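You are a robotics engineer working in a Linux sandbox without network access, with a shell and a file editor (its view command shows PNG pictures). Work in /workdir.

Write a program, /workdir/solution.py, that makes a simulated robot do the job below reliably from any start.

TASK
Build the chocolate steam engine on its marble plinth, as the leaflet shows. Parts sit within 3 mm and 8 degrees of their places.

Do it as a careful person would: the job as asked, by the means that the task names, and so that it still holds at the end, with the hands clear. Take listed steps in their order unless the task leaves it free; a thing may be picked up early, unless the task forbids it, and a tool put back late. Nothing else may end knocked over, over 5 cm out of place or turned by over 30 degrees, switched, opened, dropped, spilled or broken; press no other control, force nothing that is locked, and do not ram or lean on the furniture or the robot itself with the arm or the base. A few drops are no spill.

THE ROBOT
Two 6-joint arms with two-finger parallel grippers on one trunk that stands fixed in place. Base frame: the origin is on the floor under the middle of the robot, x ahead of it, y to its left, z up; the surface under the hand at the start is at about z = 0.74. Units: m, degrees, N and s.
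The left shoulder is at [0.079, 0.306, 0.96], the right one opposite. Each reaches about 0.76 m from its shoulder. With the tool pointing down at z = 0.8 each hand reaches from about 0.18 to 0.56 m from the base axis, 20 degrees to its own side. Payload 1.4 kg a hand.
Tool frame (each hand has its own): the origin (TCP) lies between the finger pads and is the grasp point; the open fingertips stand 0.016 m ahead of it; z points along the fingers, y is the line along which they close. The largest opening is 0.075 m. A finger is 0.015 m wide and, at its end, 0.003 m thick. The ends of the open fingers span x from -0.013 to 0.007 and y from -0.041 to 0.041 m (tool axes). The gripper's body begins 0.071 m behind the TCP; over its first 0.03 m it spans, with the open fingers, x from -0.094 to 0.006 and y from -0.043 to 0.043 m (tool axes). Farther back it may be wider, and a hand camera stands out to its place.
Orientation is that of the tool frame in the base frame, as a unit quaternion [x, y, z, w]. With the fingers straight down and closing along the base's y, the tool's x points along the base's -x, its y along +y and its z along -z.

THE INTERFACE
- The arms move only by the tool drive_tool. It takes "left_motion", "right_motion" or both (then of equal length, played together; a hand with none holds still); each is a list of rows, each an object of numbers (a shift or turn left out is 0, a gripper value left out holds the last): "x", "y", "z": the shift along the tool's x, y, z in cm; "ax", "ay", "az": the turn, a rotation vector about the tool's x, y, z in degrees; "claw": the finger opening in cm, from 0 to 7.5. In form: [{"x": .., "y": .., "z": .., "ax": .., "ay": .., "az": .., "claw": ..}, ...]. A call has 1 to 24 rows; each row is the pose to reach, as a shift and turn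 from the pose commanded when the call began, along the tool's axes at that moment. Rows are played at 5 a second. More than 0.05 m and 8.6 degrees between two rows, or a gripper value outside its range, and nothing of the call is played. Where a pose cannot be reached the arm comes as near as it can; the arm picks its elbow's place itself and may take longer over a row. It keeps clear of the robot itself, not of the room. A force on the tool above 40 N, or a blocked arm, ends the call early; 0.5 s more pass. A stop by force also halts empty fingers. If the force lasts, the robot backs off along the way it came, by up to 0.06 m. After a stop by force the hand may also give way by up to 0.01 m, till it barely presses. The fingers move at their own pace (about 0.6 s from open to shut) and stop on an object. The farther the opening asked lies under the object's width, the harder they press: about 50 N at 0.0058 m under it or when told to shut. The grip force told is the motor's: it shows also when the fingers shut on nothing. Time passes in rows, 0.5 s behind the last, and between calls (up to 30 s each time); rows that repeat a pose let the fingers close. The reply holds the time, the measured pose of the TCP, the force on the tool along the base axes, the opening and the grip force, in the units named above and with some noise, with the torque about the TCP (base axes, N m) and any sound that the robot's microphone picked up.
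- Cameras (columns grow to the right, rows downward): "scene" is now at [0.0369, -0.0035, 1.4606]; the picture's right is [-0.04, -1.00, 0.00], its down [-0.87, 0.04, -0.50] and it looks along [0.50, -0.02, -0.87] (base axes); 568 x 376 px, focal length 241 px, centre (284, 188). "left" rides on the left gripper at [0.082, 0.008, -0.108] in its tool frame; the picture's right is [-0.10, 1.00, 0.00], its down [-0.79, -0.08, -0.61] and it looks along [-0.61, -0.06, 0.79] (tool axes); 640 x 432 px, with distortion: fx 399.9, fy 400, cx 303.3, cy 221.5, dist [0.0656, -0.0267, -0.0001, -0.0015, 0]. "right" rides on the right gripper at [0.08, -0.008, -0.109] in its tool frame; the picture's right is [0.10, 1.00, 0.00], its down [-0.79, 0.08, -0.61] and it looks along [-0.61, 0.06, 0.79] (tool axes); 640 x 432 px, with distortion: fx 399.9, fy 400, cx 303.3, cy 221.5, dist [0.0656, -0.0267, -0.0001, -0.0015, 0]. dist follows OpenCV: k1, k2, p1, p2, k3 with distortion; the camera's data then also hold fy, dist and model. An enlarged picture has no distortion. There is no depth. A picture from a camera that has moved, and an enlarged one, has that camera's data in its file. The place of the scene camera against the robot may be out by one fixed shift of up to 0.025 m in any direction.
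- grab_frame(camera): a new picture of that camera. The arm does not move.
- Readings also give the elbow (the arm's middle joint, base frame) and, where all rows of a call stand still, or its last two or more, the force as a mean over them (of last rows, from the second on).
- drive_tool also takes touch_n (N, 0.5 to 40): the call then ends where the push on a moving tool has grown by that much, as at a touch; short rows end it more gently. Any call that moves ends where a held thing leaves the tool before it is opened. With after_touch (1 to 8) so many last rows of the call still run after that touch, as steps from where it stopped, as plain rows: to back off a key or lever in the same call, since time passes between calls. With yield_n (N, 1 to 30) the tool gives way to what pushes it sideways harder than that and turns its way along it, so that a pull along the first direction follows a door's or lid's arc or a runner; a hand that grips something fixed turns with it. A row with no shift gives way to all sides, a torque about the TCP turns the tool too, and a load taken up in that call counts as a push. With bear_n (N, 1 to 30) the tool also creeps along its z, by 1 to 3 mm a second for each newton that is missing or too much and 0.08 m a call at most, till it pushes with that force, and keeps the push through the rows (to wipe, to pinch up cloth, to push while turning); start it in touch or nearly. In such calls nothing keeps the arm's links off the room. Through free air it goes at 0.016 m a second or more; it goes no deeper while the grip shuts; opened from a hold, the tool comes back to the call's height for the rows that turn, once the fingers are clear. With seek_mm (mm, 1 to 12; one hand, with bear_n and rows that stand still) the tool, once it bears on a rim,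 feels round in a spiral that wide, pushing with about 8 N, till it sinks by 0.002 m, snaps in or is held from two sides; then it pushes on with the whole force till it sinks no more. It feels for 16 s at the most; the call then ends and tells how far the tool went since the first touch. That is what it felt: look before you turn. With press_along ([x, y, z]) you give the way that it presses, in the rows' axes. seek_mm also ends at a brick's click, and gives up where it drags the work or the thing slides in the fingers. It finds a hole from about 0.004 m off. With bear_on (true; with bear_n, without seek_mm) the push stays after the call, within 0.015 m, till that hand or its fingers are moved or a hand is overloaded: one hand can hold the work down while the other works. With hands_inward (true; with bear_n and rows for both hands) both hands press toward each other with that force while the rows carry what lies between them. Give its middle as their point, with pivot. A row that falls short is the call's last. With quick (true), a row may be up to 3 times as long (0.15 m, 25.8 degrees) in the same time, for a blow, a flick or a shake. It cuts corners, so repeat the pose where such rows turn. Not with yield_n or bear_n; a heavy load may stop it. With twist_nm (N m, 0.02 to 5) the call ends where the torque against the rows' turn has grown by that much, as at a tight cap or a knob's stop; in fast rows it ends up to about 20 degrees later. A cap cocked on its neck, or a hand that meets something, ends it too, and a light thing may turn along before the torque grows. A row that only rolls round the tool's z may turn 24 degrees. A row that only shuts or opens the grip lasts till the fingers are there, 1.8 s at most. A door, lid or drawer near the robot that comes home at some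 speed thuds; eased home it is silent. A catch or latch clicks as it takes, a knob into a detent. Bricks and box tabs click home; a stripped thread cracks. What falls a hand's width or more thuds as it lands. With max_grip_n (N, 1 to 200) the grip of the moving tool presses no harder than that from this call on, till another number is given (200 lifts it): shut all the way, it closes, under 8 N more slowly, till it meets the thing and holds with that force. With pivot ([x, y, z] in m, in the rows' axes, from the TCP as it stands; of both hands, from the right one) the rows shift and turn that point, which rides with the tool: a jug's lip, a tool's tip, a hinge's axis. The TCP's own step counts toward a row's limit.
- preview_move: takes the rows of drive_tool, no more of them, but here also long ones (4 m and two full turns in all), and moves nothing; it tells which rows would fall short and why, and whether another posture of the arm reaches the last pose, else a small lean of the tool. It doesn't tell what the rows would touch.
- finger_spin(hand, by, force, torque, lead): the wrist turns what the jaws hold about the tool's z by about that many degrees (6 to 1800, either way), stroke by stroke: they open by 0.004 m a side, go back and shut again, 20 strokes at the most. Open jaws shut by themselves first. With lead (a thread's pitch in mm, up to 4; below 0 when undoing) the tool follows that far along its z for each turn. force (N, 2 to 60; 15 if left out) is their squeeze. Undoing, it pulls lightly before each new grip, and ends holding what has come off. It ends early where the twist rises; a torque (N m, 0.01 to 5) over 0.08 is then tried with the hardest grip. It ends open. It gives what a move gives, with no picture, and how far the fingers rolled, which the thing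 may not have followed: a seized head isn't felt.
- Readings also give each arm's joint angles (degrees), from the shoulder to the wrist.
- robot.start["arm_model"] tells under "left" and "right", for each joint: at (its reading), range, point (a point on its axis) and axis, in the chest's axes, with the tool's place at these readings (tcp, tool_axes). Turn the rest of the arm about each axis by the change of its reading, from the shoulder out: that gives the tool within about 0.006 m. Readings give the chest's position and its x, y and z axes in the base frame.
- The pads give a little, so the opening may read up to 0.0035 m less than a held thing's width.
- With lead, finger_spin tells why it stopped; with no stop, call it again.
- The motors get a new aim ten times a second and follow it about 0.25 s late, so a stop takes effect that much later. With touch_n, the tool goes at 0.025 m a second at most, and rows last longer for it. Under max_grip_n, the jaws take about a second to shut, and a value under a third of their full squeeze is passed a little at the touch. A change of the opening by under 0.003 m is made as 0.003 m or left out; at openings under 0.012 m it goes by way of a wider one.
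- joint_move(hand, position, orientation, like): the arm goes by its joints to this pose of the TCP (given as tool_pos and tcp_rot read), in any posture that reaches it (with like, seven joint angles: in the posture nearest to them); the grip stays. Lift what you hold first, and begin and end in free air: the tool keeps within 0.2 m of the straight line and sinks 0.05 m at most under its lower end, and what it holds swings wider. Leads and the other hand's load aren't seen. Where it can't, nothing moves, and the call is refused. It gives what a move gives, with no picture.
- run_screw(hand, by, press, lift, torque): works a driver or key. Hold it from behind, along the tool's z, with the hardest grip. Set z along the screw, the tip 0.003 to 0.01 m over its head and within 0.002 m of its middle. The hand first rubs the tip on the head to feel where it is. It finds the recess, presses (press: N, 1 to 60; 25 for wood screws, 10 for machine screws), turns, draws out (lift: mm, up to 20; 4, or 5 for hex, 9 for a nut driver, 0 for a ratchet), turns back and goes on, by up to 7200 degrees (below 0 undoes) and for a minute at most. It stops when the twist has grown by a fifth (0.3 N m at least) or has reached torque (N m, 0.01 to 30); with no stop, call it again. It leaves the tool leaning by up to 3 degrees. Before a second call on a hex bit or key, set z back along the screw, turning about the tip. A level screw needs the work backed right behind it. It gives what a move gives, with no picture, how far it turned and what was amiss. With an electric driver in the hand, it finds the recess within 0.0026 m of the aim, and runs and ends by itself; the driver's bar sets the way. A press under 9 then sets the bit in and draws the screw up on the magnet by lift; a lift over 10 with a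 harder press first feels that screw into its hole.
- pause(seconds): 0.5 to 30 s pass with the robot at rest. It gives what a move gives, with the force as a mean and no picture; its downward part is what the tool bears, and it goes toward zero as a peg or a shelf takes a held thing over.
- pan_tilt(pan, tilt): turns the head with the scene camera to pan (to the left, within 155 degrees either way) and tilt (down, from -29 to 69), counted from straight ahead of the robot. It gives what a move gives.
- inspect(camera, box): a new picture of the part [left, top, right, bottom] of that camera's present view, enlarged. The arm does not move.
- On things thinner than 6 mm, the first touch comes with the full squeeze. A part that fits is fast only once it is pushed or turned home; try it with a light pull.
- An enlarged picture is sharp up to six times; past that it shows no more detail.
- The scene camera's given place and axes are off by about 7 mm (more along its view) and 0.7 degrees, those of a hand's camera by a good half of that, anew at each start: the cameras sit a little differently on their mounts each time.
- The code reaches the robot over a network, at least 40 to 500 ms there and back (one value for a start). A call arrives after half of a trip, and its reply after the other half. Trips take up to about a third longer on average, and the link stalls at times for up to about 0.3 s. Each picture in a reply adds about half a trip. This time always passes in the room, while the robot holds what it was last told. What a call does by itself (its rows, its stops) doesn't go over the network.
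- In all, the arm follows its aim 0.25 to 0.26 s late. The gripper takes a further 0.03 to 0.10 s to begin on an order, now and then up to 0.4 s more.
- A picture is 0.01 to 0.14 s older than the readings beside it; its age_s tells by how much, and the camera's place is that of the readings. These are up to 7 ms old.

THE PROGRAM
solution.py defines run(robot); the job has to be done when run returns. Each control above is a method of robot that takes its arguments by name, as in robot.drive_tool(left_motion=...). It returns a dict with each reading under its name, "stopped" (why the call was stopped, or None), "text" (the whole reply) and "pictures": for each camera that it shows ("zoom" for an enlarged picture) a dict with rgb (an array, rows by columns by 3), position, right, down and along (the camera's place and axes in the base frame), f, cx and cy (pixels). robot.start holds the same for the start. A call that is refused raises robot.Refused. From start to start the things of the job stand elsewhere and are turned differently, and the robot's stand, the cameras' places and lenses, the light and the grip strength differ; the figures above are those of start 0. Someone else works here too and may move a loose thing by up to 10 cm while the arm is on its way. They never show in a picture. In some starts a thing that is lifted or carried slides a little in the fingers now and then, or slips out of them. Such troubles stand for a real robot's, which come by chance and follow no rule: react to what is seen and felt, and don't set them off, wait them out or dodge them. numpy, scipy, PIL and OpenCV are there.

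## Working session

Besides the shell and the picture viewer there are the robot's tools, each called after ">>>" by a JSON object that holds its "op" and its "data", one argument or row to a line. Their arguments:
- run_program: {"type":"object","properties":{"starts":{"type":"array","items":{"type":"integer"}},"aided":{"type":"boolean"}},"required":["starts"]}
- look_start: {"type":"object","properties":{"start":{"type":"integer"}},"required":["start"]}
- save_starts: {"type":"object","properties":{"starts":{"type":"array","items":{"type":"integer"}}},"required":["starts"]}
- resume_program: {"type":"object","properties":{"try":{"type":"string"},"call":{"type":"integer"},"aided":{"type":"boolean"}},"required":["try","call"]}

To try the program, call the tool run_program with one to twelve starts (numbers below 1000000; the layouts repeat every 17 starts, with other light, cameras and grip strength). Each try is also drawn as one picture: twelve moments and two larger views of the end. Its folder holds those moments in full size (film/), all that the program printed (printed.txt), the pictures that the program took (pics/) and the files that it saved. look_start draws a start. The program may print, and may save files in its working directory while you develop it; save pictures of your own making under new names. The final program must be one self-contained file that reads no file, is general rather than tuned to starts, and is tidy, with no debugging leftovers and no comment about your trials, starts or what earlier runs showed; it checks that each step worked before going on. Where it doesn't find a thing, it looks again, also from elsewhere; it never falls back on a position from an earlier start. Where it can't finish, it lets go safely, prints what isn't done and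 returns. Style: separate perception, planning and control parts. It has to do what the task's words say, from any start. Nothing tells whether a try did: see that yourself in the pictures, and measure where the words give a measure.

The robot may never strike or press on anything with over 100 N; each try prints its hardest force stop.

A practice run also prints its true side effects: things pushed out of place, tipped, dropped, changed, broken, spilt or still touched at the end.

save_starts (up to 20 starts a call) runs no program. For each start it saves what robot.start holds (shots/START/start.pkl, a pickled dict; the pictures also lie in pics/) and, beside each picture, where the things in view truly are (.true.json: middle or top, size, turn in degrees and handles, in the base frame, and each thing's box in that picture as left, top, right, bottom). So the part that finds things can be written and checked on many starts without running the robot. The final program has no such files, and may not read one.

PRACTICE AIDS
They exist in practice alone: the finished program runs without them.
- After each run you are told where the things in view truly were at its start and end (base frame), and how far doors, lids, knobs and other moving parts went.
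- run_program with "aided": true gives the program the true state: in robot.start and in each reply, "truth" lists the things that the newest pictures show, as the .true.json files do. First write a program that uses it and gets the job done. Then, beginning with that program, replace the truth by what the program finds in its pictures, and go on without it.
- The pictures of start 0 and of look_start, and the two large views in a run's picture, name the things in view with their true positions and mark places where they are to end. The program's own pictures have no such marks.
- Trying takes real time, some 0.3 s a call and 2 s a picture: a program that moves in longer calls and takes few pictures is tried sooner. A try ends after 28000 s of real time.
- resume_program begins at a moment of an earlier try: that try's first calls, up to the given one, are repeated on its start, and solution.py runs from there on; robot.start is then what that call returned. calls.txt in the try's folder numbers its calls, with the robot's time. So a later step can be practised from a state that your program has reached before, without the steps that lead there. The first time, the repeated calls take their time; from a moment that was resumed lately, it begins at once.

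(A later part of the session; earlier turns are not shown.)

```bash
cd /workdir && cat tmp/t.py && cat exp/dbg.py && cat exp/few.py && cat brief.sh && cat src/56_scene.py
```

```text
from rec import *
import glob,os
for d in sorted(glob.glob('/workdir/runs/02[89]_*'))[int(os.environ['K'])::2]:
    S=[pickle.load(open(f,'rb')) for f in sorted(glob.glob(d+'/state*.pkl'))]
    S=[s for s in S if sum(t[2] is not None for t in s['things'])>=13]
    if not S: continue
    for s in (S[0],S[-1]):
        sc=Scene(); sc.things=things_of(s['things']); models=[]
        for side in SIDES:
            m=ArmModel(side); a=s['arms'][side]; m.state,m.covariance,m.mount,m.last_q=a[:4]; models.append(m)
        out=''
        for seat in SEATS[4:] if s is S[0] else SEATS[11:]:
            t=sc.occupant(seat)
            if not t: continue
            p=TransferPlanner(sc,models,t,[]).plan_slide([moved(t.pose,-sc.drift(t))],[0])
            out+=f' {t.kind.name[:3]} {sc.aside(t)*1e3:.1f}:'+(f'{p.cost:.0f}' if p else '-')
        print(os.path.basename(d)[2:].replace('start',''),out,flush=True)
# ---- development add-on: logging and overlays
import time, pickle, traceback
_T0=time.process_time(); _LOG=open('log.txt','w'); _REC=open('looks.pkl','wb'); _N=[0]; _B=[None]; _CALLS=[0]
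np.set_printoptions(precision=1,suppress=True,linewidth=200)
_U=np.r_[[1e3]*3,[1/DEG]*3]
def log(*a):
    print(f'[{_CALLS[0]:4d}]',*[' '.join(str(x).split()).replace('[ ','[').replace(' ]',']') for x in a],file=_LOG,flush=True)
def dump_things(things): return [(t.kind.name,t.pose,SEATS.index(t.seat) if t.seat else None,t.spread) for t in things]
def dump_held(a): return a.held and (a.held.kind.name,a.held.pose,a.held_width)
def dump_state(b): return dict(things=dump_things(b.scene.things),arms={s:(a.model.state.copy(),a.model.covariance.copy(),a.model.mount,a.model.last_q,a.tint,a.q,a.gap,dump_held(a)) for s,a in b.arms.items()},head=b.watcher.head.camera and b.watcher.head.camera.pose,failures=list(b.failures),active=b.active and b.active.side)
def wrap(cls,name):
    def deco(f):
        old=getattr(cls,name); setattr(cls,name,lambda *a,**k:f(old,*a,**k))
    return deco
def record(view,**k):
    _N[0]+=1; cv2.imwrite(f'look{_N[0]:03d}.jpg',np.clip(view.raw+.5,0,255).astype(np.uint8)[...,::-1],[cv2.IMWRITE_JPEG_QUALITY,96,cv2.IMWRITE_JPEG_SAMPLING_FACTOR,cv2.IMWRITE_JPEG_SAMPLING_FACTOR_444])
    pickle.dump(dict(n=_N[0],f=view.f,centre=view.middle+.5,tint=view.table_colour[:2],prior=view.prior,camera=view.camera.pose,things=dump_things(_B[0].scene.things),**k),_REC); _REC.flush()
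@wrap(View,'__init__')
def _(old,self,rgb,*a): old(self,rgb,*a); self.raw=rgb; self.prior=(self.camera.pose,self.camera.spread)
@wrap(Builder,'__init__')
def _(old,self,robot): old(self,robot); _B[0]=self
@wrap(Rig,'call')
def _(old,self,control,**k):
    _CALLS[0]+=1; r=old(self,control,**k)
    if r.get('stopped') or 'as far as' in r.get('text',''): log('STOP',r.get('stopped'),[l for l in r['text'].split('\n') if 'as far' in l])
    for l in r.get('text','').split('\n'):
        if 'sound' in l.lower() or 'heard' in l.lower(): log('SOUND',l)
    return r
@wrap(Trouble,'__init__')
def _(old,self,*a): old(self,*a); a and log('TROUBLE',*a)
_lh=locate_held; _lb=locate_body; _H=[None]
def locate_body(*a,**k): r=_lb(*a,**k); _H[0]=(round(r[0],2),r[1]); return r
@wrap(Watcher,'look')
def _(old,self,arm,*a,**k):
    before=arm.tool; g=dump_held(arm); T=dump_things(self.scene.things); view,fit=old(self,arm,*a,**k)
    record(view,before=T,held0=g,held=dump_held(arm),gap=arm.gap,mount=arm.model.mount,side=arm.side,q=arm.q)
    d=pose_step(inv(before)@arm.tool)*_U
    s=' '.join(f'{t.kind.name[:4]}:{fit.support(t)[0]:.2f}/{fit.support(t)[1]}' for t in fit.edges if fit.support(t)[1]>25 and fit.support(t)[0]<.55) if fit else 'NO FIT'
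    h=f'held {_H[0][0]:.2f}/{_H[0][1]} {pose_step(arm.held.pose@inv(g[1]))*_U}' if arm.held and g else ''
    log(f' look{_N[0]} d={np.linalg.norm(d[:3]):.1f}mm {np.linalg.norm(d[3:]):.1f}deg sup {fit.overall_support(fit.edges)[0] if fit else 0:.2f}',s,h); return view,fit
@wrap(Head,'view')
def _(old,self): v=old(self); self.last=v; return v
@wrap(Watcher,'survey')
def _(old,self,*a):
    old(self,*a); record(self.head.last); log(f'SURVEY{_N[0]} missing',[k.name for k in self.scene.missing(FIXTURES+PARTS)])
@wrap(Watcher,'measure_hand')
def _(old,self,arm): r=old(self,arm); log('mount',r,pose_step(inv(nominal_mount(arm.side))@arm.model.mount)*_U); return r
def _F(a): return np.array(a._read("ft_force")).round()
@wrap(Arm,'settle')
def _(old,self,goal,across,up,point=PAD,*a,**k):
    n=_CALLS[0]; m0=self.miss(goal,point); r=old(self,goal,across,up,point,*a,**k); m=self.miss(goal,point)
    if _CALLS[0]>n: log(f'settle {r} n={_CALLS[0]-n} to {m[0]*1e3} {m[1]/DEG:.1f}')
    return r
@wrap(Arm,'travel')
def _(old,self,goal,*a,**k):
    old(self,goal,*a,**k); m=self.miss(self.model.tool(goal)); log(f'travel {self.side[0]} q={(goal/DEG).round().astype(int)} miss {m[0]*1e3} {m[1]/DEG:.1f}')
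def tstr(T):
    ax=T[:3,2]; return f'({T[0,3]*1e3:.0f},{T[1,3]*1e3:.0f},{T[2,3]*1e3:.0f}) {np.arccos(np.clip(abs(ax[2]),0,1))/DEG:.0f}{"v" if ax[2]<0 else "^"} yaw{np.arctan2(T[1,0],T[0,0])/DEG:.0f}'
@wrap(TransferPlanner,'plan')
def _(old,self,in_hand=None):
    t0=time.process_time(); p=old(self,in_hand)
    log(f'PLAN {self.kind.name} {"in hand" if in_hand else tstr(self.thing.pose)} ->',p and f'{p.side[0]} cost {p.cost:.1f}/{p.taking_cost:.0f} w{p.grasp.width*1e3:.0f} {"seat%d"%SEATS.index(p.seat) if p.seat else "table"} {tstr(p.goal@p.grasp.tool)}'+('' if in_hand else f' from {tstr(p.taking(self.thing))}'),f'{time.process_time()-t0:.0f}s'); return p
@wrap(Arm,'close')
def _(old,self,f): T=self.tool; old(self,f); log(f'CLOSE gap {self.gap*1e3:.1f} F {self._read("grasp_force")} moved {pose_step(inv(T)@self.tool)[:3]*1e3}')
@wrap(Arm,'line')
def _(old,self,goal,*a,**k):
    old(self,goal,*a,**k); m=self.miss(goal); log(f'line miss {m[0]*1e3} {m[1]/DEG:.1f} F={_F(self)}')
@wrap(Arm,'bear')
def _(old,self,load):
    T=self.tool; old(self,load)
    if load<0 or pose_gap(T,self.tool)[0]>1*MM: log(f'PRESS {load} went {(self.tool-T)[:3,3]*1e3} F={_F(self)}')
@wrap(Scene,'relocate_engine')
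def _(old,self,v): r=old(self,v); log(f'ENGINE moved {r*1e3:.1f}'); return r
@wrap(Scene,'forget_unseen')
def _(old,self,v): T=list(self.things); old(self,v); log('FORGOT',[t.kind.name for t in T if t not in self.things])
@wrap(Watcher,'identify')
def _(old,self,arm,t):
    T=t.pose; n=_N[0]; old(self,arm,t); o,a=t.kind.misfit(t.pose,T); log(f'identified {t.kind.name} {o*1e3} {a/DEG:.1f} views {_N[0]-n}')
@wrap(Builder,'lower')
def _(old,self,arm,goal,entry):
    r=old(self,arm,goal,entry); o,a=arm.held.kind.misfit(arm.tool@arm.held.pose,goal()); log(f'LOWERED {r} {self.scene.first(PLINTH).pose[:3,:3].T@o*1e3} {a/DEG:.1f}'); return r
_js=judge_seating
def judge_seating(view,scene,t,seat):
    r=_js(view,scene,t,seat); place=scene.seat_pose(seat)
    if r[0]<1: log('  verdict',t.kind.name,r[0],_H[0],r[1] is not None and _B[0].scene.first(PLINTH).pose[:3,:3].T@t.kind.misfit(r[1],place)[0]*1e3,r[1] is not None and round(t.kind.misfit(r[1],place)[1]/DEG))
    return r
@wrap(Builder,'straighten')
def _(old,self,t):
    P=self.scene.first(PLINTH).pose[:3,:3].T; log('STRAIGHTEN',t.kind.name,P@self.scene.drift(t)*1e3,round(self.scene.aside(t)*1e3,1)); old(self,t); log('STRAIGHTENED',t.kind.name,P@self.scene.drift(t)*1e3,round(self.scene.aside(t)*1e3,1))
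@wrap(TransferPlanner,'plan_slide')
def _(old,self,*a): p=old(self,*a); log('SLIDE',self.kind.name,p and f'{p.side} cost {p.cost:.1f} w{p.grasp.width*1e3:.0f} {tstr(p.taking(self.thing))}'); return p
@wrap(Watcher,'sits')
def _(old,self,arm,t,seat):
    try: return old(self,arm,t,seat)
    finally: o,a=t.kind.misfit(t.pose,self.scene.seat_pose(seat)); log(f'SEATED {t.seat is not None} {t.kind.name} {self.scene.first(PLINTH).pose[:3,:3].T@o*1e3} {a/DEG:.1f}')
@wrap(Watcher,'inspect_engine')
def _(old,self,arm): log('INSPECT'); old(self,arm)
@wrap(Builder,'advance')
def _(old,self):
    pickle.dump(dump_state(self),open(f'state{_CALLS[0]:04d}.pkl','wb')); old(self)
_bs=better_site
def better_site(scene,models):
    t0=time.process_time(); p=_bs(scene,models); P=scene.first(PLINTH).pose
    log('SITE',p and f'{p.side} cost {p.cost:.1f} w{p.grasp.width*1e3:.0f} {(p.goal-P)[:2,3]*1e3} {pose_step(inv(P)@p.goal)[5]/DEG:.0f}',f'{time.process_time()-t0:.0f}s'); return p
_ds=dragging_stroke
def dragging_stroke(model,thing,others):
    r=_ds(model,thing,others); log('STROKE',thing.kind.name,tstr(thing.pose),f'r {np.linalg.norm((thing.centre-ARM_BASE[model.side]-model.state[model.SHIFT])[:2])*1e3:.0f}',r and f'{tstr(r[0])} tip {(apply(r[0],FINGERTIP)-thing.centre)*1e3} q {model.joints(r[0])[0]/DEG} pull {r[1]*1e3}'); return r
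_wd=way_down
def way_down(tool,balls,obstacles,lowest):
    r=_wd(tool,balls,obstacles,lowest)
    if r[1]>lowest+7*MM: log('NARROW',r[0]*1e3,round(r[1]*1e3),round(lowest*1e3))
    return r
@wrap(Watcher,'look_at_engine')
def _(old,self,arm,f):
    r=old(self,arm,f)
    if r[1]<100: log('  engine edges',r[1])
    return r
_run=run
def run(robot):
    try: _run(robot)
    except BaseException: traceback.print_exc(); log('CRASH',traceback.format_exc())
    sc=_B[0].scene; log('DRIFTS',*[f'{t.kind.name[:3]} {sc.aside(t)*1e3:.1f}' for t in filter(None,map(sc.occupant,SEATS))])
    log('END open',[s.kind.name for s in SEATS if not _B[0].scene.occupant(s)],f'cpu {time.process_time()-_T0:.0f}')
def _guard(old,self,*a):
    try: return old(self,*a)
    except Trouble: raise
    except Exception: log('CRASH',traceback.format_exc()); raise
wrap(Builder,'advance')(_guard); wrap(Builder,'recover')(_guard)
@wrap(Scene,'fence')
def _(old,self,v): old(self,v); log('FENCE',[np.abs(b.corners[:,1]).min().round(2) for b in self.bounds[1:]])
MOST_TROUBLES = 12
#!/bin/bash
# brief.sh RUN [pattern]
for d in /workdir/runs/$1*; do echo "== $(basename $d)"; grep -E "${2:-TROUBLE|SEATED|LOWERED|PRESS|STOP|SOUND|CRASH|END|SURVEY}" $d/log.txt | cut -c1-${3:-150}; done


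# ======================================================================================
# Perception: keeping track of the things and of the arms' true poses
# ======================================================================================

NEAR_REACHES = 4 * MM, 2 * MM, 1.2 * MM
PLACE_MM, PLACE_DEG = 2.6, 7
SEATED_SPREAD = spread_of((0.5 * MM, 0.5 * MM, 0.3 * MM), (0.3 * DEG, 0.3 * DEG, 0.7 * DEG))
SEATED_TURN = np.array([0.5, 0.5, 2.5]) * DEG


def levelled(T, z):
    return pose(turn_between(T[:3, 2], Z) @ T[:3, :3], [T[0, 3], T[1, 3], z])


def without_each(items, others):
    """The items, less one for each of the others."""
    items = list(items)
    for other in others:
        if other in items:
            items.remove(other)
    return items


class Scene:
    """The things known to lie on the table or to sit on the engine, and the bounds of the room that the arms have."""

    def __init__(self):
        self.things, self.bounds = [], [TRUNK]

    @property
    def obstacles(self):
        return self.things + self.bounds

    def first(self, kind):
        return next((t for t in self.things if t.kind is kind), None)

    def loose(self, kind=None):
        return [t for t in self.things if t.kind in PARTS and t.seat is None and kind in (None, t.kind)]

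    def occupant(self, seat):
        return next((t for t in self.things if t.seat is seat), None)

    def engine(self):
        return [self.first(PLINTH)] + [t for t in self.things if t.seat]

    def without(self, thing):
        return [t for t in self.things if t is not thing]

    def missing(self, kinds):
        return without_each(kinds, [thing.kind for thing in self.things])

    def seat_pose(self, seat):
        return self.first(seat.carrier).pose @ shift(np.array(seat.place) * MM)

    def true_place(self, seat):
        """Where a seat would be if no part under it had used any of its play."""
        carrier = self.first(seat.carrier)
        under = carrier.kind.nearest_twin(self.true_place(carrier.seat), carrier.pose) if carrier.seat else carrier.pose
        return under @ shift(np.array(seat.place) * MM)

    def drift(self, thing):
        """The level shift by which a seated part is aside from its true place."""
        return (thing.pose - self.true_place(thing.seat))[:3, 3] * (1, 1, 0)

    def aside(self, thing):
        """How far a seated part is aside from its place, on the plinth or on its own carrier, whichever is more."""
        return max(np.linalg.norm(self.drift(thing)), np.linalg.norm((thing.pose - self.seat_pose(thing.seat))[:2, 3]))

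    def reseat(self):
        """Keep the seated parts level in their seats, and within the play that these leave them."""
        for thing in filter(None, map(self.occupant, SEATS)):
            place = thing.kind.nearest_twin(self.seat_pose(thing.seat), thing.pose)
            play = np.array([thing.seat.play, thing.seat.play, 0.3]) * MM
            turn = np.clip(rotvec(thing.pose[:3, :3] @ place[:3, :3].T), -SEATED_TURN, SEATED_TURN)
            offset = np.clip(thing.pose[:3, 3] - place[:3, 3], -play, play)
            thing.pose = pose(rot(turn) @ place[:3, :3], place[:3, 3] + offset)

    def is_covered(self, thing):
        """Whether a part of a later step sits on this seated one."""
        return any(t.seat and (t.seat.carrier is thing.kind or (thing.kind, t.kind) == (WHEELSET, FOOTPLATE))
                   for t in self.things)

    def open_seats(self):
        """The empty seats of the first step that isn't done."""
        return next(filter(None, ([seat for seat in step if not self.occupant(seat)] for step in STEPS)), [])

    def add(self, thing):
        """Take a thing in. The plinth is what all else is measured from, so it has next to no spread."""
        across = (0.25 if thing.kind is PLINTH else 2) * MM
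        thing.spread = resting_spread(thing, across, across / thing.shape.radius, tilt=2 * DEG)
        self.things.append(thing)

    def search(self, view, kinds, aloft=False, propped=False, doubt=0.0):
        """Add those of the missing things that the view shows."""
        for kind in self.missing(kinds):
            thing = Finder(view, kind, self.things, not aloft, aloft, propped).find(doubt=doubt)
            if thing:
                self.add(thing)

    def fence(self, view):
        """Put walls along both ends of the table, as anything may stand beyond them."""
        across = view.at_height(8 * np.argwhere(table_outline(view, 8))[:, ::-1] + 4, TABLE_Z)[:, 1] / MM
        beyond = [mirrored(s, np.max(s * across, initial=550) + 30, 3000) for s in BOTH]
        self.bounds = [TRUNK] + [Body(np.eye(4), Shape([block((0, 1000), y, (0, 1600), GREY)])) for y in beyond]

    def relocate_engine(self, view):
        """Follow the plinth, and what sits on it, if it has been moved; tells how far that was."""
        engine, plinth = self.engine(), self.first(PLINTH)
        kind = Kind("engine", merged_shape(engine), ONCE, [-Z], [], enough_support=0.45)
        finder = Finder(view, kind, [t for t in self.things if t.kind is BOARD], True)
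        found = finder.find(rival=Thing(plinth.pose, kind.shape, kind=kind))
        distance = np.linalg.norm(found.corners - apply(plinth.pose, kind.shape.corners), axis=1).max() if found else 0
        if distance < 2.5 * MM:
            return 0.0
        change = found.pose @ inv(plinth.pose)
        for thing in engine:
            thing.pose = change @ thing.pose
        return distance

    def forget_unseen(self, view):
        """Drop the things on the table that the view doesn't show where they are believed to be."""
        for thing in [t for t in self.things if t not in self.engine() and not is_aloft(t)]:
            twin = thing.at(thing.pose, resting_spread(thing, 2 * MM, 3 * DEG))
            if locate_body(view, twin, self.without(thing), [twin.pose], 4 * MM)[0] < thing.kind.enough_support:
                self.things.remove(thing)

    def level(self, view):
        """Correct the camera's height and tilt till the fixtures, as it sees them, lie flat on the table."""
        self.things = [t for t in self.things if t.kind is not LEAFLET]
        guesses = [(t, t.pose) for t in self.things]
        for thing in self.things:
            thing.pose = levelled(thing.pose, TABLE_Z)
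            thing.spread = resting_spread(thing, 50 * MM, 10 * DEG)
        Fit(view, self.things, self.things, [view.camera] + self.things, guesses)
        fixtures, self.things = self.things, []
        for thing in fixtures:
            self.add(thing)
        self.search(view, FIXTURES)


def locate_camera(view, things, doubtful=None):
    """Fit a hand camera, and within their spreads the things it shows, but for a doubtful one; gives the fit."""
    shown = [t for t in things if view.may_show(t)]
    marks = [t for t in shown if t.kind is not LEAFLET and t is not doubtful]
    if not marks:
        return None
    centre = min((t.centre for t in marks), key=lambda c: np.linalg.norm(view.project(c) - view.middle))
    distance = max(view.local(centre)[2], 0.1)
    sd = np.sqrt(np.diag(view.camera.spread))
    window = 6 * MM + 3 * np.hypot(sd[:2], distance * sd[4:2:-1]).max()
    reaches = np.geomspace(np.clip(0.3 * window, 4 * MM, 10 * MM), 1.2 * MM, 4 if window > 25 * MM else 3)
    rated = []
    for change in (inv(colour_shift(view, marks, distance, window)), np.eye(4)):
        fit = Fit(view, shown, marks, [view.camera] + marks, [(view.camera, change @ view.camera.pose)], reaches)
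        rated.append((fit.overall_support(marks)[0], fit))
        fit.undo(fit.slots)
        if rated[-1][0] > 0.82:
            break
    fit = max(rated, key=lambda entry: entry[0])[1]
    fit.redo()
    return fit


def locate_body(view, body, others, guesses, window=10 * MM):
    """Fit one body, from the best of these poses or, if there is a window, of places that far beside them.

    Gives the share of its edges that the picture confirms, and their number.
    """
    prior, shown = body.pose, [t for t in others if t is not body and view.may_show(t)] + [body]
    results = []
    for guess, slide in itertools.product(guesses, (False, True) if window else (False,)):
        if slide:
            guess = colour_shift(view, [Body(guess, body.shape)], view.local(body.centre)[2], window) @ guess
        fit = Fit(view, shown, [body], [body], [(body, guess)], NEAR_REACHES[0 if window else 1:])
        share, count = fit.support(body)
        results.append((share - 0.03 * len(results) ** 0.5 - fit.strain() / 200, share, count, body.pose))
        body.pose = prior
        if results[-1][0] > 0.8 or (count < FEW_EDGES and len(results) == 1):
            break
    _, share, count, body.pose = max(results, key=lambda result: result[0])
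    return share, count


def borne_out(view, thing, others):
    """How well another picture bears out a guess at a part's pose, as a factor of about 1 at best."""
    twin = thing.at(thing.pose, level_spread(thing.pose, 2 * MM, 1.5 * MM, 3 * DEG, 5 * DEG))
    fit = Fit(view, [t for t in others if view.may_show(t)] + [twin], [twin], [twin], reaches=NEAR_REACHES)
    return max(credit(fit, twin), 0.3) if fit.support(twin)[1] >= FEW_EDGES else 0.7


def seems_absent(view, thing, others, share):
    """Whether neither the colours nor the edges, of which that share was found, bear a thing out."""
    return share + presence(view, thing, others) < 0.7


def judge_seating(view, scene, thing, seat):
    """How surely a picture shows a part in its seat (up to 1) or not there (below 0), and its pose if it shows that."""
    place, others = thing.kind.nearest_twin(scene.seat_pose(seat), thing.pose), scene.without(thing)
    home = thing.at(place, level_spread(place, 1.2 * MM, 0.3 * MM, 0.7 * DEG, 1.5 * DEG))
    share, count = locate_body(view, home, others, [place], 0)
    if count < FEW_EDGES:
        return 0.0, None
    if share < 0.85:
        astray = thing.at(place, level_spread(place, 3 * MM, 4 * MM, 6 * DEG, 6 * DEG))
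        better = locate_body(view, astray, others, [moved(place, height * MM * Z) for height in (0, 4, 9)])[0]
        if better > max(share + 0.15, 0.6):
            home, share = astray, better
    if seems_absent(view, home, others, share):
        return -0.5, None
    if share < 0.55:
        return 0.0, None
    if way_up_is_right(view, home, others) < 0:
        return -0.5, home.pose @ OVERTURNED
    offset, angle = thing.kind.misfit(home.pose, place)
    aside = np.linalg.norm(offset[:2]) / max(PLACE_MM, seat.play + 1)
    if np.hypot(aside, max(offset[2], 0) / PLACE_MM) > MM or angle > PLACE_DEG * DEG:
        return -0.5, home.pose
    return min((share - 0.5) / 0.35, count / (2 * FEW_EDGES), 1), home.pose


@dataclass(eq=False)
class Held(Thing):
    """A part in the hand, given in the tool frame; anchor is the pose in which it was last found to have settled."""
    anchor: np.ndarray = None
    measured: bool = False


def locate_held(view, held, mount, others):
    """Fit the part in the hand, which mostly stays as it was taken but may slide down or swing between the pads."""
    tool, to_part = view.camera.pose @ inv(mount), shift(-PAD) @ held.anchor
    swing = 2 * DEG if held.shape.spin_axis is not None else 5 * DEG
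    steady = spread_of(0.5 * MM, 1 * DEG)
    loose = spread_of((0.9 * MM, 0.6 * MM, 0.9 * MM), (1.5 * DEG, swing, 1.5 * DEG))
    loose[:3, :3] += np.outer(*[2.5 * MM * tool[2, :3] * (1, 0, 1)] * 2)
    stays, slid = [held.at(tool @ held.anchor, spread_seen_from(to_part, spread)) for spread in (steady, loose)]
    view.riders, riders = view.riders[:-1], view.riders
    share, count = locate_body(view, stays, others, [stays.pose], 0)
    if count >= FEW_EDGES:
        if share > 0.55:
            held.pose = inv(tool) @ stays.pose
        if share < 0.85 or not held.measured or pose_gap(held.pose, held.anchor)[0] > 1.2 * MM:
            swings = shift(PAD) @ pose(rot(np.array([0, -12, 12, -25, 25])[:, None] * DEG * Y)) @ shift(-PAD)
            better, count = locate_body(view, slid, others, tool @ swings @ held.anchor)
            for slip in (10 * MM, 20 * MM, 30 * MM):
                if max(share, better) < 0.6:
                    far = held.at(tool @ moved(held.anchor, -slip * unit(tool[2, :3] * (1, 0, 1))), 4 * slid.spread)
                    result = locate_body(view, far, others, tool @ swings @ inv(tool) @ far.pose)
                    if result[0] > 0.7 and result[1] >= 2 * FEW_EDGES:
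                        (better, count), slid = result, far
            moves = not held.measured or pose_gap(tool @ held.anchor, slid.pose)[0] > 1.5 * MM
            if count >= FEW_EDGES and better > max(0.55, share + (-0.03 if moves else 0.1)):
                held.pose = held.anchor = inv(tool) @ slid.pose
                held.measured = True
    view.riders = riders


def measure_mount(view, gap):
    """The hand camera's pose in the tool frame, from where it sees the open fingers; None if it doesn't."""
    tips, roots = [Body(np.eye(4), shape) for shape in finger_shapes(gap)]
    camera = view.camera
    camera.spread = spread_of((3 * MM, 3 * MM, 5 * MM), 0.3 * DEG)
    guess = inv(colour_shift(view, [tips], 0.13, 12 * MM)) @ camera.pose
    fit = Fit(view, [tips, roots], [tips], [camera], [(camera, guess)], np.geomspace(6 * MM, 1.2 * MM, 4))
    return camera.pose if fit.support(tips)[0] > 0.7 else None


class ArmModel:
    """Learns from the hand camera how the tool's true pose differs from the one the joint readings give.

    Its state: joint offsets, the joints' sag under load, shift and tilt of the arm's base, and a
    remainder at the tool that fades as the arm moves on.
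    """
    OFFSETS, SAG, SHIFT, TILT, REST = np.split(np.arange(21), [6, 10, 13, 15])
    DOUBT = np.r_[[2 * DEG] * 6, np.array([3, 3, 8, 8]) * DEG, 15 * MM, 15 * MM, 3 * MM, [0.3 * DEG] * 2,
                  [1.5 * MM] * 3, [0.3 * DEG] * 3]

    def __init__(self, side):
        self.side, self.mount, self.mount_measured = side, nominal_mount(side), False
        self.state, self.covariance = np.zeros(21), np.diag(self.DOUBT ** 2)
        self.last_q = np.zeros(6)

    def _fading(self, q):
        return np.exp(-np.linalg.norm(q - self.last_q, axis=-1, keepdims=True) / 0.8)

    def _tool(self, q, state):
        points, T = arm_chain(self.side, q)
        across = np.stack([-np.sin(q[..., 0]), np.cos(q[..., 0]), 0 * q[..., 0]], -1)
        axes = np.stack([across] * 3 + [unit(np.cross(points[..., 3, :] - points[..., 2, :], across))], -2)
        levers = np.sum(np.cross(T[..., None, :3, 3] - points, -Z) * axes, -1)
        bent = q + state[self.OFFSETS]
        bent[..., 1:5] += levers * state[self.SAG]
        base = ARM_BASE[self.side]
        moved = pose(rot([*state[self.TILT], 0]), base + state[self.SHIFT]) @ shift(-base)
        return moved @ forward(self.side, bent) @ step_pose(state[self.REST] * self._fading(q))

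    def tool(self, q):
        """The true tool poses at these joint readings."""
        return self._tool(q, self.state)

    def joints(self, T, rounds=2):
        """The joint readings at which the tool truly has these poses, and the room left to their limits."""
        q, room = inverse(self.side, T)
        for _ in range(rounds):
            q, room = inverse(self.side, T @ inv(self.tool(q)) @ forward(self.side, q))
        return q, room

    def camera(self, q):
        """Take note that the arm has moved to q; gives its camera, with the spread of what is known of it."""
        keep = np.ones(21)
        keep[self.REST] = min(self._fading(q)[0], 0.98)
        self.state[self.REST] *= self._fading(q)
        self.covariance = self.covariance * np.outer(keep, keep) + np.diag((1 - keep ** 2) * self.DOUBT ** 2)
        self.last_q = q
        expected = self.tool(q) @ self.mount
        nudged = np.array([self._tool(q, self.state + nudge) @ self.mount for nudge in 1e-4 * np.eye(21)])
        self.slopes = pose_step(inv(expected) @ nudged).T / 1e-4
        return Body(expected, None, self.slopes @ self.covariance @ self.slopes.T)

    def shake(self, doubt):
        """Allow for the scene having shifted against the arm by about that much."""
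        self.covariance[self.SHIFT[:2], self.SHIFT[:2]] += doubt ** 2

    def nearest_joints(self, T, point):
        """Joint readings within the limits that put a point of the tool where T has it, turned as alike as can be."""
        def miss(q):
            tool = self.tool(q)
            return np.r_[(apply(tool, point) - apply(T, point)) / MM, pose_step(inv(T) @ tool)[3:] / (2 * DEG)]

        q = self.joints(T)[0]
        low, high = within_limits(np.array([[-np.pi], [np.pi]]), 1.5 * DEG)
        if (q > low).all() and (q < high).all():
            return q
        return least_squares(miss, within_limits(q, 2 * DEG), bounds=(low, high), x_scale=DEG, max_nfev=12).x

    def learn(self, camera, spread):
        """Take in where a picture showed that camera to be."""
        gain = self.covariance @ self.slopes.T @ np.linalg.inv(camera.spread)
        self.covariance -= gain @ (camera.spread - spread) @ gain.T
        for _ in range(3):
            self.state += gain @ pose_step(inv(self.tool(self.last_q) @ self.mount) @ camera.pose)
```

```bash
cd /workdir && sed -n 150,288p src/40_catalogue.py
```

```text
            + [((s * (length / 2 - 6), 0, top), Y, width, 2) for s in BOTH]
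            + [((0, s * (width / 2 - 6), top), X, length, 2) for s in BOTH])


def round_kind(name, profiles, material, downs, pinches, slants=(), grip_n=8):
    """A turned part. A pinch is (height, width, cost); slants are the angles from upright at which it may perch."""
    shape = Shape([turned(profile, material) for profile in profiles], Z)
    length = shape.high[2] / MM
    pinches = [((0, 0, height), Y, width, cost) for height, width, cost in pinches]
    pinches += both_ways([((0, 0, length / 2), Z, length, 3)])
    perches = [rot(slant * DEG * Y) @ -Z for slant in slants]
    return Kind(name, shape, turns_about(Z, 24), downs, pinches, grip_n, perches=perches)


AXLES, PILLARS, BOILER_PEGS = (-56.2, -8.1, 56.2), (-32.3, 26), (-32.5, -2.35, 26.85)
ONCE, TWICE = turns_about(Z, 1), turns_about(Z, 2)
LEAFLET = Kind("leaflet", leaflet_shape(), ONCE, [-Z], [], enough_support=0.3)
BOARD = Kind("board", Shape([block(span(0, 270), span(0, 250), (0, 6), WHITE)]), TWICE, [-Z], [])
PLINTH = Kind("plinth", plinth_shape(), ONCE, [-Z], both_ways(
    [((x, 0, 54), axis, width, 0) for x in PILLARS for axis, width in ((X, 15.7), (Y, 27.7))]), 40)
WHEELSET = Kind("wheelset", wheelset_shape(), (TWICE[:, None] @ turns_about(Y, 24)).reshape(-1, 4, 4), [-Z, Y],
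                [((0, 0, 0), Y, 51.2, 0), ((0, 21.8, 0), X, 34, 1), ((0, 0, 0), X, 8.4, 1)])
FOOTPLATE = Kind("footplate", footplate_shape(), ONCE, [-Z, Z, Y, -Y], both_ways(
    [((2 + x, 0, 6), Y, 54, (x / 18) ** 2) for x in (0, -15, 15, -30, 30, -60, 60)]
    + [((-6.8, 0, z), X, 27.2, 3) for z in (12.6, 13.6)] + [((0, 0, 12.6), Y, 22.3, 4)]), 25, 1.4)
BOILER = Kind("boiler", boiler_shape(), ONCE, [-Z, X, -X, (0, 1, -0.26), (0, -1, -0.26)], both_ways(
    [((x, 0, 26.3), Y, 42, (x / 14) ** 2) for x in (0, -12, 12, -28, 28)]
    + [((0, 0, 26.3), rot(a * DEG * X) @ Y, 42, (a / 20) ** 2) for a in (-30, -15, 15, 30)]
    + [((-17.4, 2.4 * s, 22.2), rot(-60 * s * DEG * X) @ Y, 51.4, 3) for s in BOTH]
    + [((-2.3, 0, 28.4), Z, 56.9, 4)] + round_peg((-2.3, 0, 53), 7.3, 4)), 25, 0.9,
    perches=[rot(s * roll * DEG * X) @ Z for s in BOTH for roll in (51, 69, 87)])
CAB = Kind("cab", cab_shape(), TWICE, [-Z, Z, X, Y], box_pinches(42.2, 48.2, [(10, 0.5), (26, 0), (50, 0.5)])
           + [((s * 11, 22.2, 52), t * Y, 3.8, 4) for s in BOTH for t in BOTH]
           + [((19.2, s * 14, 52), t * X, 3.8, 4) for s in BOTH for t in BOTH], 12, 0.3)
BUNKER = Kind("bunker", bunker_shape(), TWICE, [-Z, Z, X, Y], box_pinches(32.1, 53.1, [(12, 0), (18, 0.3)]), 12, 0.2)
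ROOF = Kind("roof", roof_shape(), TWICE, [-Z, Z, X],
            [((0, y, z), X, 48, (y / 12) ** 2) for y, z in ((0, 12.5), (-12, 12), (12, 12), (-20, 11), (20, 11))]
            + [((x, 0, 9), Y, 54, 1 + (x / 14) ** 2) for x in (0, -18, 18)], 12, 0.25)
FUNNEL = round_kind("funnel", [[(0, 8.9), (22, 8.9)], [(22, 8.9), (31.5, 12.65), (37.1, 13.05)]], DARK,
                    [-Z, Z, (1, 0, -0.125)], [(33, 25.8, 0), (12, 17.8, 0)])
STEAM_DOME = round_kind("steam dome", [[(0, 11.5), (12.75, 11.5), (18.1, 9.5), (20.65, 6.3), (22, 1.8)]], GOLD,
                        [-Z, X], [(8, 23, 0), (11, 23, 1)], (110, 141, 165))
SAND_DOME = round_kind("sand dome", [[(0, 9), (13.1, 9), (17, 5.1)]], CREAM, [-Z, Z, X],
                       [(8, 18, 0), (11, 18, 1)], (135,))
LAMP = round_kind("lamp", [[(0, 8), (15.8, 8), (21, 4.05)]], YELLOW, [-Z, Z, X], [(10, 16, 0), (13.5, 16, 0.7)], (127,))
TRUFFLE = round_kind("truffle", [[(0, 8.3), (2, 9.9), (15.5, 9.9), (21, 7.6), (22.7, 5.5), (24, 2.4)]], DARK, [-Z, X],
                     [(12, 20, 0), (16, 20, 0.3)], (113, 141, 180), 2)


@dataclass(eq=False)
class Seat:
    """Where a part goes on its carrier, and how far above that it first meets what guides it.

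    slides are heights from which it may go home by itself where the fingers have no room; play is its room sideways;
    tight is an axis along which it fits so closely that the fingers should centre it.
    """
    kind: Kind
    carrier: Kind
    place: tuple
    entry: float
    slides: tuple = ()
    play: float = 1.2
    tight: tuple = (0, 0, 0)


STEPS = [[Seat(WHEELSET, PLINTH, (x, 0, 42), 20, tight=(0, 1, 0)) for x in AXLES],
         [Seat(FOOTPLATE, PLINTH, (-4.1, 0, 61), 8)],
         [Seat(BOILER, FOOTPLATE, (-29.85, 0, 8.9), 6.5)],
         [Seat(BUNKER, FOOTPLATE, (83.1, 0, 8.9), 6.5), Seat(CAB, FOOTPLATE, (43, 0, 8.9), 6.5)],
         [Seat(LAMP, FOOTPLATE, (-89.6, 0, 8.9), 9.1, (4, 7))]
         + [Seat(kind, BOILER, (x, 0, 48), 9, (5,)) for kind, x in zip((FUNNEL, STEAM_DOME, SAND_DOME), BOILER_PEGS)],
         [Seat(TRUFFLE, BUNKER, (0, 12.3 * s, 13), 11, (3, 6, 9, 12, 15), 3) for s in BOTH],
         [Seat(ROOF, CAB, (0, 0, 50.2), 6)]]
SEATS = [seat for step in STEPS for seat in step]
FIXTURES = [PLINTH, LEAFLET, BOARD, BOARD]
PARTS = sorted((seat.kind for seat in SEATS), key=lambda kind: -kind.shape.radius)


@dataclass(eq=False)
class Thing(Body):
    """A body of a known kind; seat is where it sits on the engine, if it does."""
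    kind: Kind = None
    seat: Seat = None

    def at(self, T, spread=None):
        return Thing(T, self.shape, spread, self.kind)


# Sections of a finger across the tool's z: z, least and greatest x, inner and outer face from the pad
FINGER = np.array([(16, -1, 4.4, 0, 2.9), (13, -6.9, 6, 0, 2.7), (0, -18.3, 6, 0, 5), (-10, -26.4, 6, 0.4, 6.7),
                   (-16, -31.4, 6, 0.7, 8.4), (-22, -36.1, 6, 0.9, 11.1), (-35, -52.4, 6, 2.8, 16.5),
                   (-46, -94, 6, 3, 26), (-62, -94, 6, 3.5, 28)])
CAMERA_MOUNTS = {"left": ((80, 7.8, -108.5), (-0.098, 0.995, 0), (-0.609, -0.0595, 0.791)),
                 "right": ((80, -7.8, -109.5), (0.098, 0.995, 0), (-0.609, 0.0595, 0.791))}


def camera_pose(position, right, along):
    along = unit(along)
    down = unit(np.cross(along, right))
    return pose(np.stack([np.cross(down, along), down, along], 1), position)


def nominal_mount(side):
    position, right, along = CAMERA_MOUNTS[side]
    return camera_pose(np.array(position) * MM, right, along)


def finger_shapes(gap):
    """The tips, and the roots with the palm, of the two fingers at that opening (in m), in the tool frame."""
    tips, roots = [], [block((-95, 8), span(0, 140), (-85, -58), GREY)]
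    for s in BOTH:
        rings = [rectangle((x0, x1), mirrored(s, gap / MM / 2 + inner, gap / MM / 2 + outer), z)
                 for z, x0, x1, inner, outer in FINGER]
        for k in range(len(rings) - 1):
            (tips if k < 6 else roots).append(Piece(rings[k:k + 2], GREY))
    return Shape(tips), Shape(roots)


def hand_balls(gap):
    """Balls (x, y, z, radius) that fill the hand at that opening (in m), with some spare away from the fingertips."""
    balls = []
    for z in (14.6, 12, 8, 4, 0, -5, -10, -16, -24, -35, -48):
        x0, x1, inner, outer = [np.interp(-z, -FINGER[:, 0], column) for column in FINGER.T[1:]]
        radius = (outer - inner) / 2
        for x in np.linspace(x0 + radius, x1 - radius, int((x1 - x0) / max(4.5, 1.6 * radius)) + 1):
            balls += [(x, s * (gap / MM / 2 + inner + radius), z, radius) for s in BOTH]
    half = max(34, gap / MM / 2 + 20)
    balls += [(x, y, -73, 16) for x in np.linspace(-84, -5, 5) for y in np.linspace(-half, half, 6)]
    balls += [(-44, 0, z, 34) for z in (-105, -130, -155)] + [(-44, 0, -185, 50)]
    balls += [(x, 0, -122, 9) for x in (0, 18, 36, 54, 70)]
    for side in SIDES:
        corners = np.array(list(itertools.product(BOTH, BOTH, BOTH))) * 7 - 13 * Z
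        balls += [(*corner, 7) for corner in apply(nominal_mount(side), corners * MM) / MM]
    return np.array(balls) * MM


TRUNK = Body(np.eye(4), Shape([block((-300, 175), span(0, 850), (500, 900), GREY)]
                              + [turned([(900, 70), (1030, 70)], GREY, (60, y, 0), n=12) for y in (-300, 300)]
                              + [turned([(900, 60), (1500, 60)], GREY, n=12)]))
```

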